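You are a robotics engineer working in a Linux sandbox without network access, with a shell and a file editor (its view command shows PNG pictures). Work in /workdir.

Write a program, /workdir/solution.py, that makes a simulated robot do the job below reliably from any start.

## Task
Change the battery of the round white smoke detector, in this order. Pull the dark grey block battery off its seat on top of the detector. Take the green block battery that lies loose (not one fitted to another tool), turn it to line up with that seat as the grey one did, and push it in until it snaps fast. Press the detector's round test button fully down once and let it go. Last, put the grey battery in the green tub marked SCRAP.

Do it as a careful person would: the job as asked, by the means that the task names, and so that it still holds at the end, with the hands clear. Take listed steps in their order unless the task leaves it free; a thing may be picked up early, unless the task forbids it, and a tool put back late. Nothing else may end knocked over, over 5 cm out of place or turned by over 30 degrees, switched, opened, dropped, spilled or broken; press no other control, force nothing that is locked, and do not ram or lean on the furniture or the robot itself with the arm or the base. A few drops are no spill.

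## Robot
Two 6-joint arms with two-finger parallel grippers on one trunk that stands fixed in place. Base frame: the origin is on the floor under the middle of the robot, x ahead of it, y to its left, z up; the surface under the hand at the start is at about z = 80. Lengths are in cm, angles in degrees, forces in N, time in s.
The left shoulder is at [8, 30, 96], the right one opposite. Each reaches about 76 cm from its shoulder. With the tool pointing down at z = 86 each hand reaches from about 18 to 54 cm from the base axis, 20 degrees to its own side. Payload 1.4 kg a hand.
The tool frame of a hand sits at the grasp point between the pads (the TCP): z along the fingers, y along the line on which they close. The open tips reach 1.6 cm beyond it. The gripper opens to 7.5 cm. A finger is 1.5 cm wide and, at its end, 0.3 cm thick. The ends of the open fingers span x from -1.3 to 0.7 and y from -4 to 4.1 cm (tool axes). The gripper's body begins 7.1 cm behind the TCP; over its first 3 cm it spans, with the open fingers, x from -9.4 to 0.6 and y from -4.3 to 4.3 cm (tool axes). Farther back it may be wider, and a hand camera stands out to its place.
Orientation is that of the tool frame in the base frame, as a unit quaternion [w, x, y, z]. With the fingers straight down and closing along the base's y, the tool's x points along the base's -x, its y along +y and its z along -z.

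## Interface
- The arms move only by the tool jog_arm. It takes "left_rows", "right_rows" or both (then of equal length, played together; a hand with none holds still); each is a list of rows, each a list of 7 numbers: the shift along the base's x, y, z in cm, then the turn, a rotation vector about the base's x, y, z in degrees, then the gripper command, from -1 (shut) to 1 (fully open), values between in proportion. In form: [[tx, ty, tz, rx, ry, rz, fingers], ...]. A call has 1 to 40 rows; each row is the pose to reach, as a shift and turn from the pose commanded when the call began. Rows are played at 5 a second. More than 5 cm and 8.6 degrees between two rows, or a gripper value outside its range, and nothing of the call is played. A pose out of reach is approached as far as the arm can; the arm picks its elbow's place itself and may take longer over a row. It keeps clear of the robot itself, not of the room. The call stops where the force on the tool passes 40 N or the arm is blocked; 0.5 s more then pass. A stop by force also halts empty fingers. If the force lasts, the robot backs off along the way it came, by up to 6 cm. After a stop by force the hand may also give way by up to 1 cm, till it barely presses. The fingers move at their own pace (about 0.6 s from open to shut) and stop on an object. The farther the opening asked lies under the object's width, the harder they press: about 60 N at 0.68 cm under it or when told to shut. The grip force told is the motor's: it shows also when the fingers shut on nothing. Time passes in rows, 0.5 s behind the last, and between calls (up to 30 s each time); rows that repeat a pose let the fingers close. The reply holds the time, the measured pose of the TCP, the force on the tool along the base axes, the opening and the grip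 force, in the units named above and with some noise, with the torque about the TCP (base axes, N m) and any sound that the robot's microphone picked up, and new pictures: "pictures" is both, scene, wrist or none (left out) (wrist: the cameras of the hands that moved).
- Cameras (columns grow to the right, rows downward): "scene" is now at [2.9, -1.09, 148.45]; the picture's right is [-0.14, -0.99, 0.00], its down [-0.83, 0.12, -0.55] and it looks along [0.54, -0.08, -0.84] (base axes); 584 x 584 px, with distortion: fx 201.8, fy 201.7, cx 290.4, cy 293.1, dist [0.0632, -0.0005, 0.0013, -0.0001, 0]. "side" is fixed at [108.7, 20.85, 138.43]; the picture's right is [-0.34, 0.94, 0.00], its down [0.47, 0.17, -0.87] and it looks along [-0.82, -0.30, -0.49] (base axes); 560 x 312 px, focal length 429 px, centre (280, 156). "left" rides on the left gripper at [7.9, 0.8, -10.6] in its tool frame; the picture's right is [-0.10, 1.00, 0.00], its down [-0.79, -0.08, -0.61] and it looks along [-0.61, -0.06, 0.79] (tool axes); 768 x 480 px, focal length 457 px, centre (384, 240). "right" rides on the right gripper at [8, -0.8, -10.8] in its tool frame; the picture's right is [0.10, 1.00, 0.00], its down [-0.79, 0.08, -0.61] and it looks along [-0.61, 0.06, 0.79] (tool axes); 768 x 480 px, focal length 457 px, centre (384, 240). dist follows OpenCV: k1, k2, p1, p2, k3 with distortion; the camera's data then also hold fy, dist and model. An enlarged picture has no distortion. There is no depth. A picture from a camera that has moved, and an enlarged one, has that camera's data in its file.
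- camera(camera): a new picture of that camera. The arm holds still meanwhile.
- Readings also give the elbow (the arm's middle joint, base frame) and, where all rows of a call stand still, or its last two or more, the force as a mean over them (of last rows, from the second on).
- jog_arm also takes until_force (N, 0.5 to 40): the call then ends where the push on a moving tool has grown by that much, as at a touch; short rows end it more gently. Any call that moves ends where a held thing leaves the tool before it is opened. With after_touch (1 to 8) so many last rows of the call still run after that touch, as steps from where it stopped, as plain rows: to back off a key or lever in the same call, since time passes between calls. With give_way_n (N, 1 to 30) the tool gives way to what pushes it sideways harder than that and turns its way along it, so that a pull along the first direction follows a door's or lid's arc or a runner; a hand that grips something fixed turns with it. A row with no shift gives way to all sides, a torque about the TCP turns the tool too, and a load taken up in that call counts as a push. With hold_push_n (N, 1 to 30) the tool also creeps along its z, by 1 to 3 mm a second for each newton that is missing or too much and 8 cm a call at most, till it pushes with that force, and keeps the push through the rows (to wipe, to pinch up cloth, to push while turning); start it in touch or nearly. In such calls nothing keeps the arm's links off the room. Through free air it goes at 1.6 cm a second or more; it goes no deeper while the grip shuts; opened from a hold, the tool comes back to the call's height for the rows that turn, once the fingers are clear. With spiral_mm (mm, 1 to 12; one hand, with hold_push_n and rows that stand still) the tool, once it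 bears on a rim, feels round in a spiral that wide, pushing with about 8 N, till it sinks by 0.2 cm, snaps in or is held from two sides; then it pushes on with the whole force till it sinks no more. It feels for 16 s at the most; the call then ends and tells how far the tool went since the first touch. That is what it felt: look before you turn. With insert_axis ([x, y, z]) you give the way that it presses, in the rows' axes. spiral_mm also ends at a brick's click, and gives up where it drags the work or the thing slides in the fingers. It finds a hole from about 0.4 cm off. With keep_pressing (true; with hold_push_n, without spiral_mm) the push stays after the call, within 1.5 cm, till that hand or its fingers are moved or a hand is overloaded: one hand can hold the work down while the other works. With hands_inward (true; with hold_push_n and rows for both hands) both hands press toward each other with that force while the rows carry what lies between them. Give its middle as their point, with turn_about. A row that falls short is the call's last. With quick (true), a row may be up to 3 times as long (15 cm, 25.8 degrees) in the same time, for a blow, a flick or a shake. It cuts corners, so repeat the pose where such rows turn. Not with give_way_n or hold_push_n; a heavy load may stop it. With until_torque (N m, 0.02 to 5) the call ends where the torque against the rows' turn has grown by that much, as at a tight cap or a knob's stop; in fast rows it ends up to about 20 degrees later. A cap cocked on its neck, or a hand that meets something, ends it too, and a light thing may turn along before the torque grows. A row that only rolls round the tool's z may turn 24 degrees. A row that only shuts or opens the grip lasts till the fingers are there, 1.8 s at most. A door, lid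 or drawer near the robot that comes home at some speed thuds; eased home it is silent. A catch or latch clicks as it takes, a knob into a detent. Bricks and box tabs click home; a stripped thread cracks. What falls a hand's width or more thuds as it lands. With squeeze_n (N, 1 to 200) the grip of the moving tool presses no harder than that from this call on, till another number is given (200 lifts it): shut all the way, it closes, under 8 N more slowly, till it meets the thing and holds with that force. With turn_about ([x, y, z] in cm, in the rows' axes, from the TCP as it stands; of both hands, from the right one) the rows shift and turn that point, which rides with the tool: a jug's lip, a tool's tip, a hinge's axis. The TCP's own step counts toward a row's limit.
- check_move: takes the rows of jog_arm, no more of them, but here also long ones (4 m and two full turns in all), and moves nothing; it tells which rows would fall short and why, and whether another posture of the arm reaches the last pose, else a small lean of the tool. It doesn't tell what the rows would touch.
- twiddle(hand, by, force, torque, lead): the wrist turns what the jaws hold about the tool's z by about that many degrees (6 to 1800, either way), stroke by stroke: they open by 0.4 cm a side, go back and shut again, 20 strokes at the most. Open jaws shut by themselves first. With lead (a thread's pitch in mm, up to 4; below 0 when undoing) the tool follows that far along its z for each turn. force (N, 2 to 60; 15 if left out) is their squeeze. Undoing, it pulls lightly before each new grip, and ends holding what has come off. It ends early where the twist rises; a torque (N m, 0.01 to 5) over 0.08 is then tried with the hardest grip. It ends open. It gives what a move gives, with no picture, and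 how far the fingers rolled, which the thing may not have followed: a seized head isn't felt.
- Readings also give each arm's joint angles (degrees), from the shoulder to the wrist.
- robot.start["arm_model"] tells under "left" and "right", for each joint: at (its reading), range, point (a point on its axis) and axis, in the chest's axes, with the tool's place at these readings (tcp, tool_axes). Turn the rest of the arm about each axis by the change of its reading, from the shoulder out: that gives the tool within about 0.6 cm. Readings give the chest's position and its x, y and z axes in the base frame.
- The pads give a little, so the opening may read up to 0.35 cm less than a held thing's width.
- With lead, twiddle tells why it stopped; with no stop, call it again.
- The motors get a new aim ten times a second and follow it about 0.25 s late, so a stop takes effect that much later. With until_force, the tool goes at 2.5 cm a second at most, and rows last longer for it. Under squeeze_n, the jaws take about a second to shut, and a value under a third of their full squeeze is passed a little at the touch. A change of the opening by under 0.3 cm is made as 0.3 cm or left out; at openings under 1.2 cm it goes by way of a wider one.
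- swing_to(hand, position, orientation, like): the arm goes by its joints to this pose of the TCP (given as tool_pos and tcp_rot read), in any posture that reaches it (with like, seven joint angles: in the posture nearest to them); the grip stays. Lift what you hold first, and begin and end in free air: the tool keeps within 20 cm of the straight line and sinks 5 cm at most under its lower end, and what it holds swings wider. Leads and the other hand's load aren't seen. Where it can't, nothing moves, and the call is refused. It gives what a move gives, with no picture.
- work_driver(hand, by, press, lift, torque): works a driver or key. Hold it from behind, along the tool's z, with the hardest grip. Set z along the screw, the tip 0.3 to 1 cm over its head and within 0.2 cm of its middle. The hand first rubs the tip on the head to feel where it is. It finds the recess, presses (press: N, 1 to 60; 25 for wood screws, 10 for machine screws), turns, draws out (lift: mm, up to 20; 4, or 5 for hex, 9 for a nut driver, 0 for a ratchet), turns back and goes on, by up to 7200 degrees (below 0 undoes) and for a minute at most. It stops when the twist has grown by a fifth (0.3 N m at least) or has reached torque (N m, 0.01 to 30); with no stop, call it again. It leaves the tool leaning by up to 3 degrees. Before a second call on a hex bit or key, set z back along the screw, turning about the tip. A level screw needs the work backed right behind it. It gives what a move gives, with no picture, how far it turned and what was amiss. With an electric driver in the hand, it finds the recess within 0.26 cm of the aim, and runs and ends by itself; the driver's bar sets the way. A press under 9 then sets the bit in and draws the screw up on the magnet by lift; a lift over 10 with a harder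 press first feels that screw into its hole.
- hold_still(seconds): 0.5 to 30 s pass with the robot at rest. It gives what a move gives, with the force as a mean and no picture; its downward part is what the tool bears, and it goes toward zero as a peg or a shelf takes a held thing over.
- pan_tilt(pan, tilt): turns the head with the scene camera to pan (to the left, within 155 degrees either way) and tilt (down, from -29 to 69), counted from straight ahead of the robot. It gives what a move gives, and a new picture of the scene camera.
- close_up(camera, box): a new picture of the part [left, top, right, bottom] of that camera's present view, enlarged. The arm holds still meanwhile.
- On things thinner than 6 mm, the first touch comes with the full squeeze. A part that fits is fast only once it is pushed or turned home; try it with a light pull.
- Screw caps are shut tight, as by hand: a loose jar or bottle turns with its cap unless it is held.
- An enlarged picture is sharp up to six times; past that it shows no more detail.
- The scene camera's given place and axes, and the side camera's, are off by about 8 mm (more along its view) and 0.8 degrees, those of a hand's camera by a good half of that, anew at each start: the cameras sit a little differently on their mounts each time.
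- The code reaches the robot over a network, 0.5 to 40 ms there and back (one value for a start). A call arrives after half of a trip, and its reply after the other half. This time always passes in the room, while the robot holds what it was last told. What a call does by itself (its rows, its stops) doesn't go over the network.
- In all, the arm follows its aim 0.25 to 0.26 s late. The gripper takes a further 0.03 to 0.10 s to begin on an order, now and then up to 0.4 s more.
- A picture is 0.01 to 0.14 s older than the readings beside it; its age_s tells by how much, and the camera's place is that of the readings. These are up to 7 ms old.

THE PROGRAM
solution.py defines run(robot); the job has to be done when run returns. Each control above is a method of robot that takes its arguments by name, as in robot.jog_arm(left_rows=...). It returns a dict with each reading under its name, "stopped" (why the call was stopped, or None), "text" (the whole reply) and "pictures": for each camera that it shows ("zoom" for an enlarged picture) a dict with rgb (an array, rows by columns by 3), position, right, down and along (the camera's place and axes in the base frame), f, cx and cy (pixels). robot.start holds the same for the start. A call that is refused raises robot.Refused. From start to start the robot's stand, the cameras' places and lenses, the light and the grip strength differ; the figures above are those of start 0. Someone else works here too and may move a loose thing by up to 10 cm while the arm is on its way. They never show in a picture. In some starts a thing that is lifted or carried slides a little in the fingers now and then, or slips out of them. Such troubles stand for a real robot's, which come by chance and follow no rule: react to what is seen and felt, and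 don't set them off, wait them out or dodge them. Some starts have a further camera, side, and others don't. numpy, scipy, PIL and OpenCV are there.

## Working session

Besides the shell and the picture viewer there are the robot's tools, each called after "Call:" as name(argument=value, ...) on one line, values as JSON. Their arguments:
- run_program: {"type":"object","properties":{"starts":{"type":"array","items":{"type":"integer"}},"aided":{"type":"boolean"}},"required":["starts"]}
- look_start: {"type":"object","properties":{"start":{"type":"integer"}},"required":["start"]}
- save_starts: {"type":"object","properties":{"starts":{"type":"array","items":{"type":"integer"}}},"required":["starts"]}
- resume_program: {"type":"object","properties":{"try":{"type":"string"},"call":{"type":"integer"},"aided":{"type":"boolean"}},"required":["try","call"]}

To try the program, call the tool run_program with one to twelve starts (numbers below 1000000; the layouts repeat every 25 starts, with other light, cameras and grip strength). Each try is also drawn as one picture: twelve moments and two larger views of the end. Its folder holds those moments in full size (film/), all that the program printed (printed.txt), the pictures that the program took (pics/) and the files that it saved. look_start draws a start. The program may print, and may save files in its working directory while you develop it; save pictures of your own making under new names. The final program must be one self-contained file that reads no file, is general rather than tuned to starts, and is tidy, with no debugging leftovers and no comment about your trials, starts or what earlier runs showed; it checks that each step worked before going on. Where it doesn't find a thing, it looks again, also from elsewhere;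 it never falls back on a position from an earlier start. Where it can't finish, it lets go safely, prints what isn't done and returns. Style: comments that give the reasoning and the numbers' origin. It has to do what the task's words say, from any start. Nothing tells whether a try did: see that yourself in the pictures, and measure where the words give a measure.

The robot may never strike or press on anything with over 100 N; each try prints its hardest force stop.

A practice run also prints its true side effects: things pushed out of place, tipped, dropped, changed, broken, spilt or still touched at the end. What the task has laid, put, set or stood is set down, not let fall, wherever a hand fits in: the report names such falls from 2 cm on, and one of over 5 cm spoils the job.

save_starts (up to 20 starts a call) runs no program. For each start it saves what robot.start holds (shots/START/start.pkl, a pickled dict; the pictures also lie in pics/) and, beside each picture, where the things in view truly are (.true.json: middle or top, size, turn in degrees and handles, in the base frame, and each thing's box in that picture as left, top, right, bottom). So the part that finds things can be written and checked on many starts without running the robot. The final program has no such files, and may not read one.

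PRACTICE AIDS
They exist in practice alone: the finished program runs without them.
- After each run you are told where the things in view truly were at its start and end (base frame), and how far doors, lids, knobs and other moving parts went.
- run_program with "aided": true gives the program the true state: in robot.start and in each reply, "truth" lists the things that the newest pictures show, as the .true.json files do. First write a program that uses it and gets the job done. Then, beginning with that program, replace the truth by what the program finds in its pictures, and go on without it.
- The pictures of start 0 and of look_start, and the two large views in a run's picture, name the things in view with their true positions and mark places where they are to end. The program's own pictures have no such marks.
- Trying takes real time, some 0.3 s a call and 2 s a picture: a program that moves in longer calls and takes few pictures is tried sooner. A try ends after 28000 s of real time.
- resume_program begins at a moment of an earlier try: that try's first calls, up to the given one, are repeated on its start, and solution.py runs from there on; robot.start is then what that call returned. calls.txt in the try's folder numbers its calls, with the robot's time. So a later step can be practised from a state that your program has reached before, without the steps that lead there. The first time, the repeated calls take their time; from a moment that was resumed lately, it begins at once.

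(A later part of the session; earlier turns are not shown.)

```bash
cd /workdir; cat runs/069_start117/log.txt | cut -c1-220 | head -150; python3 dev/stats.py 069
```

```text
[0 t0]   mount left 1.00 [-0.79 -0.46  0.69] [ 0.  -0.2  0. ]
[0 t0]   mount right 0.83 [ 0.22  0.31 -0.31] [ 0.1 -0.  -0.1]
[1 t2] let_go []
[1 t2] survey []
[3 t5]     parklag left 0.53
[5 t8]     parklag right 0.62
[7 t8]   above smoke detector 0.89/1.00 [49.39  0.16 80.  ] [ 0.  -0.   0.1] | true [50.0, 0.0, 81.5] y0.0 t0 o001
[8 t8]   above scrap tub 1.00/1.00 [ 51.41 -27.91  83.5 ] [0.  0.  0.1] | true [52.0, -28.0, 83.5] y-90.0 t0 o002
[9 t8]   above grey battery 1.00/1.00 [49.5   2.18 83.85] [ 0.  -0.  -0.2] | true [50.0, 2.0, 83.9] y0.0 t0 o003
[10 t8]   above green battery 1.00/1.00 [49.38 13.23 80.85] [ 0.  -0.  -0.1] | true [50.0, 13.0, 80.8] y0.0 t0 o004
[10 t8]     oriented [49.38 13.23 80.85] [ 0.  -0.  -0.1] ['0.96*0.72', '0.74*0.72', '-', '-']
[10 t8] pull_off ['the grey battery']
[10 t8] pin_detector []
[12 t17]   mount right 1.00 [ 0.26  0.32 -0.31] [ 0.2 -0.1 -0.3]
[12 t17]   locate smoke detector 0.86/0.92 [50.27  1.06 80.9 ] [ 2.9 -1.7 -1.8] d [ 0.9  0.9  0.9  2.9 -1.7 -1.9] | true [50.0, 0.0, 81.5] y0.0 t0 o005
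[12 t17]     align right [-0.43 -0.76 -0.35] [-2.9  1.7  1.9]
[15 t22]   locate smoke detector 0.80/0.87 [49.31 -0.51 80.35] [-0.6  0.7  0.7] d [-0.1 -0.7  0.4 -0.6  0.7  0.6] | true [50.0, 0.0, 81.5] y0.0 t0 o006
[15 t22]     align right [-0.5  -0.83 -0.76] [-2.2  1.   1.9]
[18 t26]    settle r [0.15] [45.8  -2.07 85.12] err [ 0.11  0.04  0.11  0.28 -0.06  0.1 ] F [2.2, 0.5, -0.1] w 0.0
[21 t29]    touch_down r [] [45.88 -1.89 84.36] err [ 0.19  0.22  0.05  0.84 -0.79  0.37] F [-2.1, -0.2, 3.7] w 0.0
[22 t31]    push r [14.0] [45.75 -2.12 83.86] err [-0.13 -0.23 -0.5  -0.91  0.53 -0.27] F [-1.4, 1.6, 12.8] w 0.0
[24 t34]   mount left 1.00 [-0.79 -0.46  0.69] [ 0.  -0.2  0. ]
[24 t34]   locate smoke detector 0.78/1.00 [50.34  0.52 79.63] [0.5 0.7 1.5] d [ 1.   1.  -0.4  0.5  0.7  0.8] | true [50.1, 0.1, 81.5] y0.0 t0 o007
[24 t34]     align left [-1.14 -0.81  0.24] [-0.5 -0.7 -0.8]
[25 t38]    settle l [0.2, 1.5] [49.08  1.41 87.52] err [ 0.1  -0.1   0.24 -0.35 -0.68 -0.05] F [-6.4, 4.8, -1.1] w 4.0
[26 t38]   locate grey battery 0.86/1.00 [49.32  1.43 83.89] [-0.4  0.9  0.7] d [-0.1 -0.1  0.  -0.4  0.9  0.3] | true [50.1, 2.1, 83.9] y0.0 t0 o008
[26 t38] close_on ['left', 'the grey battery', (1, 1, 25, 0)]
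[30 t42]    settle l [0.12] [49.    1.37 84.97] err [ 0.09 -0.06 -0.15 -0.09 -0.21  0.07] F [5.1, -3.3, -0.7] w 4.0
[31 t44]    fingers l [0.0] [49.03  1.46 84.99] err  F [3.7, -2.4, 0.6] w 2.52
[32 t45]    push l [-4] [49.05  1.43 85.04] err [ 0.02 -0.03  0.05  0.   -0.11 -0.  ] F [3.5, -2.2, -1.9] w 2.52
[33 t46] heard: pop
[33 t46]    push l [-6] [49.76  0.99 86.16] err [ 0.73 -0.47  1.17 -1.03 -2.24 -0.  ] F [1.7, -1.3, -1.4] w 2.52
[35 t50]    push r [0] [45.84 -1.85 84.44] err [-0.04  0.04  0.08  0.1   0.05  0.16] F [-4.4, -2.2, 0.4] w 0.0
[38 t56]     parklag right 0.59
[38 t56] move_aside ['the grey battery']
[38 t56] carry ['left', '[ 41.39 -10.51  80.85] [-0.   0.   0.6]']
[41 t60] STOPPED stopped in row 5 (left hand): the held thing left the tool; the commanded pose is now the measured one
[41 t60] >> setback: the grey battery slipped out of the left hand
[41 t60] let_go []
[41 t60] survey []
[43 t65]     parklag left 0.25
[45 t65]   above smoke detector 0.88/1.00 [49.45  0.19 80.  ] [ 0.  -0.  -0.2] | true [50.0, 0.0, 81.5] y0.0 t0 o009
[46 t65]   above scrap tub 1.00/1.00 [ 51.4  -27.91  83.5 ] [0.  0.  0.1] | true [52.0, -28.0, 83.5] y-90.0 t0 o010
[47 t65]   above grey battery 0.86/1.00 [46.48 -0.61 82.3 ] [ 0.1 90.  -0.1] | true [46.5, -0.7, 84.2] y1.0 t14 o011
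[48 t65]   above green battery 1.00/1.00 [49.38 13.23 80.85] [ 0.  -0.  -0.1] | true [50.0, 13.0, 80.8] y0.0 t0 o012
[48 t65]     oriented [49.38 13.23 80.85] [ 0.  -0.  -0.1] ['0.96*0.72', '0.74*0.72', '-', '-']
[48 t65] move_aside ['the grey battery']
[48 t65] drag_clear ['the grey battery']
[48 t65] >> setback: the grey battery lies where the fingers cannot get at it
[48 t65] let_go []
[48 t65] survey []
[50 t65]   above smoke detector 0.89/1.00 [49.45  0.19 80.  ] [ 0.  -0.  -0.2] | true [50.0, 0.0, 81.5] y0.0 t0 o013
[51 t65]   above scrap tub 1.00/1.00 [ 51.4  -27.91  83.5 ] [0.  0.  0.2] | true [52.0, -28.0, 83.5] y-90.0 t0 o014
[52 t65]   above grey battery 0.88/1.00 [46.44 -0.59 82.3 ] [-2. 90.  2.] | true [46.5, -0.7, 84.2] y1.0 t14 o015
[53 t65]   above green battery 1.00/1.00 [49.38 13.23 80.85] [ 0.  -0.  -0.1] | true [50.0, 13.0, 80.8] y0.0 t0 o016
[53 t65]     oriented [49.38 13.23 80.85] [ 0.  -0.  -0.1] ['0.96*0.72', '0.74*0.72', '-', '-']
[53 t65] move_aside ['the grey battery']
[53 t65] drag_clear ['the grey battery']
[53 t65] >> setback: the grey battery lies where the fingers cannot get at it
[53 t65] let_go []
[53 t65] survey []
[55 t65]   above smoke detector 0.90/1.00 [49.45  0.19 80.  ] [ 0.  -0.  -0.2] | true [50.0, 0.0, 81.5] y0.0 t0 o017
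[56 t65]   above scrap tub 1.00/1.00 [ 51.41 -27.91  83.5 ] [0.  0.  0.1] | true [52.0, -28.0, 83.5] y-90.0 t0 o018
[57 t65]   above grey battery 0.98/1.00 [46.12 -0.6  83.85] [ 0.  -0.   0.1] | true [46.5, -0.7, 84.2] y1.0 t14 o019
[58 t65]   above green battery 1.00/1.00 [49.38 13.23 80.85] [ 0.  -0.  -0.2] | true [50.0, 13.0, 80.8] y0.0 t0 o020
[58 t65]     oriented [49.38 13.23 80.85] [ 0.  -0.  -0.2] ['0.96*0.72', '0.74*0.72', '-', '-']
[58 t65] move_aside ['the grey battery']
[58 t65] pick ['left', 'the grey battery', (1, 1, 22, 0)]
[60 t84]   mount left 1.00 [-0.79 -0.46  0.69] [ 0.  -0.2  0. ]
[60 t84]   locate smoke detector 0.82/0.97 [49.27 -0.55 80.04] [ 0.1 -0.   0.8] d [-0.2 -0.7  0.   0.1 -0.   1. ] | true [50.0, 0.0, 81.5] y0.0 t0 o021
[60 t84]     align left [-0.91  0.08  0.2 ] [-0.6 -0.7 -1.8]
[63 t89]   locate grey battery 0.77/1.00 [45.95 -0.44 83.99] [ 0.4 -0.   1. ] d [-0.2  0.2  0.1  0.4 -0.   0.8] | true [46.5, -0.7, 84.2] y1.0 t14 o022
[63 t89]   locate grey battery 1.00/1.00 [45.95 -0.43 84.21] [  1.5 -14.9   1.2] d [ -0.2   0.2   0.4   1.6 -14.9   1. ] | true [46.5, -0.7, 84.2] y1.0 t14 o023
[63 t89]   locate grey battery 0.64/1.00 [46.4  -0.5  84.79] [54.2 -5.6  2.7] d [  0.3   0.1   0.9 -35.7  -5.8  -2.2] | true [46.5, -0.7, 84.2] y1.0 t14 o024
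[63 t89]   locate grey battery 0.71/1.00 [45.61 -0.47 84.34] [  0.  102.   -0.9] d [-0.5  0.1  0.5 -0.5 12.  -0.7] | true [46.5, -0.7, 84.2] y1.0 t14 o025
[63 t89] >> setback: the grey battery lies otherwise than expected
[63 t89] let_go []
[63 t89] move_aside ['the grey battery']
[63 t89] pick ['left', 'the grey battery', (1, 1, 22, 0)]
[65 t91]   locate grey battery 1.00/1.00 [45.81 -0.59 84.22] [  1.8 -15.3   0.8] d [-0.1 -0.2  0.   0.3 -0.5 -0.3] | true [46.5, -0.7, 84.2] y1.0 t14 o026
[67 t94]    settle l [0.2, 1.5] [45.45 -0.59 87.42] err [ 0.01  0.04 -0.23  0.2   0.06 -0.12] F [-2.5, 3.5, -1.4] w 3.95
[68 t94]   locate grey battery 0.91/1.00 [45.88 -0.65 84.22] [  2.  -15.5   0.9] d [ 0.1 -0.1 -0.   0.3 -0.2  0.1] | true [46.5, -0.7, 84.2] y1.0 t14 o027
[68 t94] close_on ['left', 'the grey battery', (1, 1, 22, 0)]
[73 t99]    settle l [0.12] [45.55 -0.66 85.5 ] err [ 0.04  0.04  0.06 -0.01 -0.08  0.1 ] F [4.8, -4.8, -0.9] w 3.95
[74 t101]    fingers l [0.0] [45.47 -0.63 85.49] err  F [5.9, -5.2, 0.0] w 2.49
[74 t101] carry ['left', '[41.39  8.19 80.85] [0.  0.  1.2]']
[80 t109]    settle l [0.15] [41.34  8.16 84.18] err [-0.08 -0.03 -0.19  0.06  0.   -0.03] F [4.5, -3.6, -0.3] w 2.49
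[88 t115]    touch_down l [] [41.45  8.15 82.14] err [ 0.03 -0.04 -0.03 -0.17 -0.34 -0.04] F [3.0, -1.0, 5.8] w 2.49
[88 t115] release ['left']
[90 t118]    fingers l [3.89] [41.35  8.16 81.99] err  F [2.0, -0.8, 0.9] w 3.89
[91 t119] >> done: pull off the grey battery
[91 t119] let_go []
[91 t119] fit_new []
[91 t119] take ['left', 'the green battery', <bound method Job.way_to_fit of <sol.Job object at 0x7f094cbb5e80>>]
[91 t119] pick ['left', 'the green battery', (1, 1, 22, 0)]
[95 t123]   locate green battery 1.00/1.00 [49.48 13.17 80.58] [-0.3 -1.1  0.3] d [ 0.1 -0.1 -0.3 -0.3 -1.1  0.5] | true [50.0, 13.0, 80.8] y0.0 t0 o028
[96 t124]    settle l [0.2, 1.5] [49.04 13.18 83.88] err [-0.07  0.01 -0.13  0.21  0.32 -0.06] F [1.2, -0.8, 2.1] w 3.89
[97 t124]   locate green battery 1.00/1.00 [49.52 13.2  80.61] [-0.1 -0.4  0.3] d [ 0.   0.   0.  -0.1 -0.4 -0. ] | true [50.0, 13.0, 80.8] y0.0 t0 o029
[97 t124] close_on ['left', 'the green battery', (1, 1, 22, 0)]
[99 t127]    settle l [0.12] [49.05 13.13 81.75] err [-0.1  -0.06 -0.09 -0.02  0.1  -0.07] F [-4.6, 2.0, 1.0] w 3.89
[100 t128]    fingers l [0.0] [49.1  13.09 81.76] err  F [-0.4, -0.1, 0.9] w 2.52
[100 t128] carry ['left', '[49.45  2.19 83.95] [ 0.  -0.  -0.2]']
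[102 t132] push_home ['left']
[103 t132]   locate green battery 1.00/0.45 [ 0.11 -0.06  1.11] [  -0.1 -158.5    0.1] d [ 0.1 -0.1 -0.1 -0.1 -0.4 -0. ] | true [50.0, 2.1, 85.8] y0.0 t0 o030
[104 t132]   locate smoke detector 0.84/0.67 [49.32  0.1  80.04] [-0.   0.2 -0.2] d [-0.1 -0.1  0.  -0.   0.2 -0. ] | true [50.1, 0.0, 81.5] y0.0 t0 o031
[104 t132]     align left [-0.93  0.07  0.16] [-0.5 -0.9 -1.8]
[104 t132]   MISS [-0.07  0.08  1.87 -0.17 -0.93  0.08] true [-0.1   0.1   1.85] yaw 0.0 tilt 0
[106 t135]    settle l [0.1, 0.5] [49.18  2.08 85.79] err [ 0.04 -0.06  0.05 -0.02  0.01 -0.02] F [4.2, -3.3, 1.1] w 2.52
[107 t135]   locate green battery 1.00/0.43 [ 0.1  -0.04  1.13] [   0.  -158.7    0.1] d [-0.1  0.   0.1  0.1 -0.2  0.1] | true [50.1, 1.9, 84.7] y0.0 t1 o032
[108 t135]   locate smoke detector 0.83/0.75 [49.34  0.16 80.06] [-0.  -0.1 -0.1] d [ 0.   0.1  0.1 -0.  -0.1  0.1] | true [50.1, 0.0, 81.5] y0.0 t0 o033
[108 t135]     align left [-0.92  0.07  0.1 ] [-0.5 -0.8 -1.8]
[108 t135]   MISS [ 0.03 -0.11  0.78 -0.01 -0.13 -0.15] true [ 0.   -0.1   0.75] yaw 0.0 tilt 1
[114 t142]    settle l [0.08, 0.5] [49.05  2.28 85.21] err [-0.11  0.09 -0.29  0.17  0.21  0.12] F [3.0, -2.3, -0.6] w 2.52
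[116 t143]   locate green battery 1.00/0.44 [ 0.12 -0.06  1.11] [   0.1 -158.6    0.3] d [-0.1 -0.   0.1 -0.1  0.1  0. ] | true [49.9, 2.0, 84.1] y0.0 t1 o034
[117 t143]   locate smoke detector 0.85/0.81 [49.2   0.15 79.97] [ 0.  -0.   0.8] d [-0.1 -0.  -0.   0.  -0.   1. ] | true [49.9, 0.0, 81.5] y1.0 t0 o035
[117 t143]     align left [-0.92  0.07  0.13] [-0.5 -0.8 -1.8]
[117 t143]   MISS [ 0.05 -0.    0.13  0.11  0.13 -1.01] true [0.03 0.   0.15] yaw -1.0 tilt 1
[118 t147] heard: snap
[118 t147]    push l [20.0] [48.77  2.33 84.58] err [-0.28  0.13 -0.49  0.33  0.59  0.06] F [0.7, -0.5, 18.1] w 2.52
[119 t150]    push l [1] [48.88  2.24 84.98] err [-0.17  0.04 -0.09  0.21  0.    0.15] F [-7.2, 5.6, -1.6] w 2.52
[119 t150] release ['left']
[121 t152]    fingers l [3.92] [48.92  2.19 84.9 ] err  F [-3.4, 1.2, -0.1] w 3.92
[123 t154]   locate smoke detector 0.82/0.75 [49.3   0.15 80.05] [ 0.  -0.1  1. ] d [ 0.1 -0.   0.   0.  -0.1  0.2] | true [50.0, 0.0, 81.5] y1.0 t0 o036
[123 t154]     align left [-0.91  0.07  0.09] [-0.5 -0.7 -1.8]
[124 t154]   locate green battery 1.00/1.00 [49.44  2.12 83.79] [ 0.1 -1.2  0.2] d [ 0.2 -0.  -0.2  0.1 -1.2 -0.8] | true [49.9, 2.0, 83.9] y0.0 t0 o037
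[124 t154] >> done: snap in the green battery
[124 t154] let_go []
[124 t154] press_button []
[125 t157]     elbow left 40.4 [49.48, 2.52, 90.86] 8
[127 t160]   mount left 1.00 [-0.79 -0.46  0.69] [ 0.  -0.2  0. ]
[127 t160]   locate smoke detector 0.77/0.73 [49.39  0.1  79.97] [-0.3 -0.   0.9] d [ 0.1 -0.  -0.  -0.3 -0.  -0.1] | true [50.0, 0.0, 81.5] y1.0 t0 o038
[127 t160]     align left [-0.9   0.01  0.1 ] [-0.2 -0.6 -1.8]
[129 t163]    settle l [0.2] [48.9  -1.97 86.87] err [-0.14  0.13 -0.34  0.37  0.26  0.18] F [0.1, -0.1, 2.4] w 0.0
[131 t166] heard: click
[131 t166]    push l [10.0] [48.8  -2.1  85.03] err [-0.2  -0.01 -0.43 -0.01  0.47  0.  ] F [0.9, -1.5, 8.3] w 0.0
[132 t169]    push l [0] [49.01 -2.09 85.38] err [ 0.01  0.   -0.08 -0.14 -0.    0.08] F [6.7, -5.9, 1.4] w 0.0
[133 t170] >> done: press the test button
[133 t170] let_go []
[133 t170] scrap_old []
[133 t170] take ['right', 'the grey battery', <function Job.scrap_old.<locals>.<lambda> at 0x7f093d4cf740>]
[133 t170] pick ['right', 'the grey battery', (1, 1, 30, 0)]
[135 t177]     parklag left 0.23
[137 t180]   mount right 1.00 [ 0.26  0.32 -0.31] [ 0.2 -0.1 -0.3]
[137 t180]   locate smoke detector 0.88/0.99 [49.42  0.19 79.84] [ 0.9 -0.7  1.2] d [ 0.   0.1 -0.2  0.9 -0.7  0.4] | true [50.0, 0.0, 81.5] y1.0 t0 o039
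[137 t180]     align right [-0.45 -0.72 -0.44] [-3.1  1.7  1.6]
[141 t185]   locate grey battery 1.00/1.00 [41.31  8.28 80.91] [ 0.5 -0.7  1.2] d [-0.1  0.1  0.1  0.5 -0.7  0.1] | true [42.2, 7.9, 80.8] y1.0 t0 o040
[145 t189]    settle r [0.2, 1.5] [40.94  8.39 84.07] err [ 0.11  0.12 -0.25  0.2  -0.07  0.19] F [3.1, 4.2, 1.5] w 4.0
[146 t189]   locate grey battery 0.99/1.00 [41.55  8.12 81.01] [ 0.4 -0.5  1. ] d [ 0.2 -0.2  0.1  0.4 -0.5 -0.2] | true [42.2, 7.9, 80.8] y1.0 t0 o041
[146 t189] close_on ['right', 'the grey battery', (1, 1, 30, 0)]
[152 t196]    settle r [0.12] [41.32  8.48 82.56] err [ 0.25  0.37  0.34  0.77 -0.43  0.07] F [4.1, 3.5, -0.5] w 4.0
069/112 pushes 1 misses 3 clicks 1 [128 t166] END ; 069/115 pushes 1 misses 3 clicks 1 [123 t168] END ; 069/116 pushes 1 misses 3 clicks 1 [125 t168] END ; 069/117 [41 t60] STOPPED stopped in row 5 (left hand): the held thing left the tool; the commanded pose is now the measured one
069/117 [41 t60] >> setback: the grey battery slipped out of the left hand
069/117 [48 t65] >> setback: the grey battery lies where the fingers cannot get at it
069/117 [53 t65] >> setback: the grey battery lies where the fingers cannot get at it
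069/117 [63 t89] >> setback: the grey battery lies otherwise than expected
069/117 [154 t199] STOPPED stopped in row 5 (right hand): the held thing left the tool; the commanded pose is now the measured one
069/117 [154 t199] >> setback: the grey battery slipped out of the right hand
069/117 pushes 1 misses 3 clicks 1 [191 t252] END ; 069/118 pushes 1 misses 3 clicks 1 [115 t153] END ; 069/119 pushes 1 misses 3 clicks 1 [126 t171] END ; 069/120 pushes 1 misses 3 clicks 1 [126 t175] END ; 069/121 [106 t149] >> setback: the grey battery is not where it was
069/121 pushes 1 misses 3 clicks 1 [145 t199] END ; 069/122 pushes 1 misses 3 clicks 1 [123 t162] END ; 069/123 pushes 1 misses 3 clicks 1 [128 t170] END ; 069/124 pushes 1 misses 3 clicks 1 [135 t188] END ; 069/125 pushes 1 misses 3 clicks 1 [129 t170] END ; 
survey       smoke detector 1 n 17 share min 0.86 (069/124) 2nd 0.87 med 0.89 | shown min 1.00 (069/124)
survey       scrap tub      1 n 17 share min 1.00 (069/112) 2nd 1.00 med 1.00 | shown min 1.00 (069/112)
survey       grey battery   1 n 17 share min 0.10 (069/121) 2nd 0.86 med 0.98 | shown min 1.00 (069/121)
survey       green battery  1 n 17 share min 0.95 (069/119) 2nd 0.97 med 1.00 | shown min 1.00 (069/119)
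pin_detector smoke detector 1 n 12 share min 0.80 (069/123) 2nd 0.83 med 0.86 | shown min 0.90 (069/118)
pin_detector smoke detector 2 n 12 share min 0.77 (069/124) 2nd 0.78 med 0.80 | shown min 0.76 (069/118)
pin_detector smoke detector 3 n 12 share min 0.73 (069/123) 2nd 0.74 med 0.82 | shown min 0.92 (069/118)
pin_detector grey battery   1 n 12 share min 0.86 (069/117) 2nd 0.86 med 0.89 | shown min 1.00 (069/117)
take         green battery  1 n 12 share min 1.00 (069/112) 2nd 1.00 med 1.00 | shown min 1.00 (069/112)
take         green battery  2 n 12 share min 1.00 (069/112) 2nd 1.00 med 1.00 | shown min 1.00 (069/112)
push_home    green battery  1 n 12 share min 1.00 (069/121) 2nd 1.00 med 1.00 | shown min 0.42 (069/121)
push_home    smoke detector 1 n 12 share min 0.84 (069/117) 2nd 0.86 med 0.88 | shown min 0.56 (069/123)
push_home    green battery  2 n 12 share min 1.00 (069/115) 2nd 1.00 med 1.00 | shown min 0.42 (069/115)
push_home    smoke detector 2 n 12 share min 0.83 (069/117) 2nd 0.84 med 0.88 | shown min 0.59 (069/123)
push_home    green battery  3 n 24 share min 1.00 (069/112) 2nd 1.00 med 1.00 | shown min 0.42 (069/112)
push_home    smoke detector 3 n 24 share min 0.82 (069/117) 2nd 0.85 med 0.88 | shown min 0.57 (069/123)
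press_button smoke detector 1 n 12 share min 0.75 (069/125) 2nd 0.77 med 0.84 | shown min 0.62 (069/125)
take         smoke detector 1 n 14 share min 0.83 (069/123) 2nd 0.85 med 0.88 | shown min 0.96 (069/123)
take         grey battery   1 n 14 share min 1.00 (069/121) 2nd 1.00 med 1.00 | shown min 0.92 (069/121)
take         grey battery   2 n 14 share min 0.00 (069/121) 2nd 0.97 med 1.00 | shown min 0.90 (069/121)
take         scrap tub      1 n 12 share min 1.00 (069/116) 2nd 1.00 med 1.00 | shown min 0.44 (069/116)
take         scrap tub      2 n 12 share min 1.00 (069/118) 2nd 1.00 med 1.00 | shown min 0.51 (069/118)
move_aside   smoke detector 1 n  1 share min 0.82 (069/117) 2nd 0.82 med 0.82 | shown min 0.97 (069/117)
move_aside   grey battery   1 n  2 share min 0.77 (069/117) 2nd 1.00 med 1.00 | shown min 1.00 (069/117)
move_aside   grey battery   2 n  1 share min 0.91 (069/117) 2nd 0.91 med 0.91 | shown min 1.00 (069/117)
survey       grey battery   2 n  1 share min 1.00 (069/121) 2nd 1.00 med 1.00 | shown min 0.91 (069/121)
```

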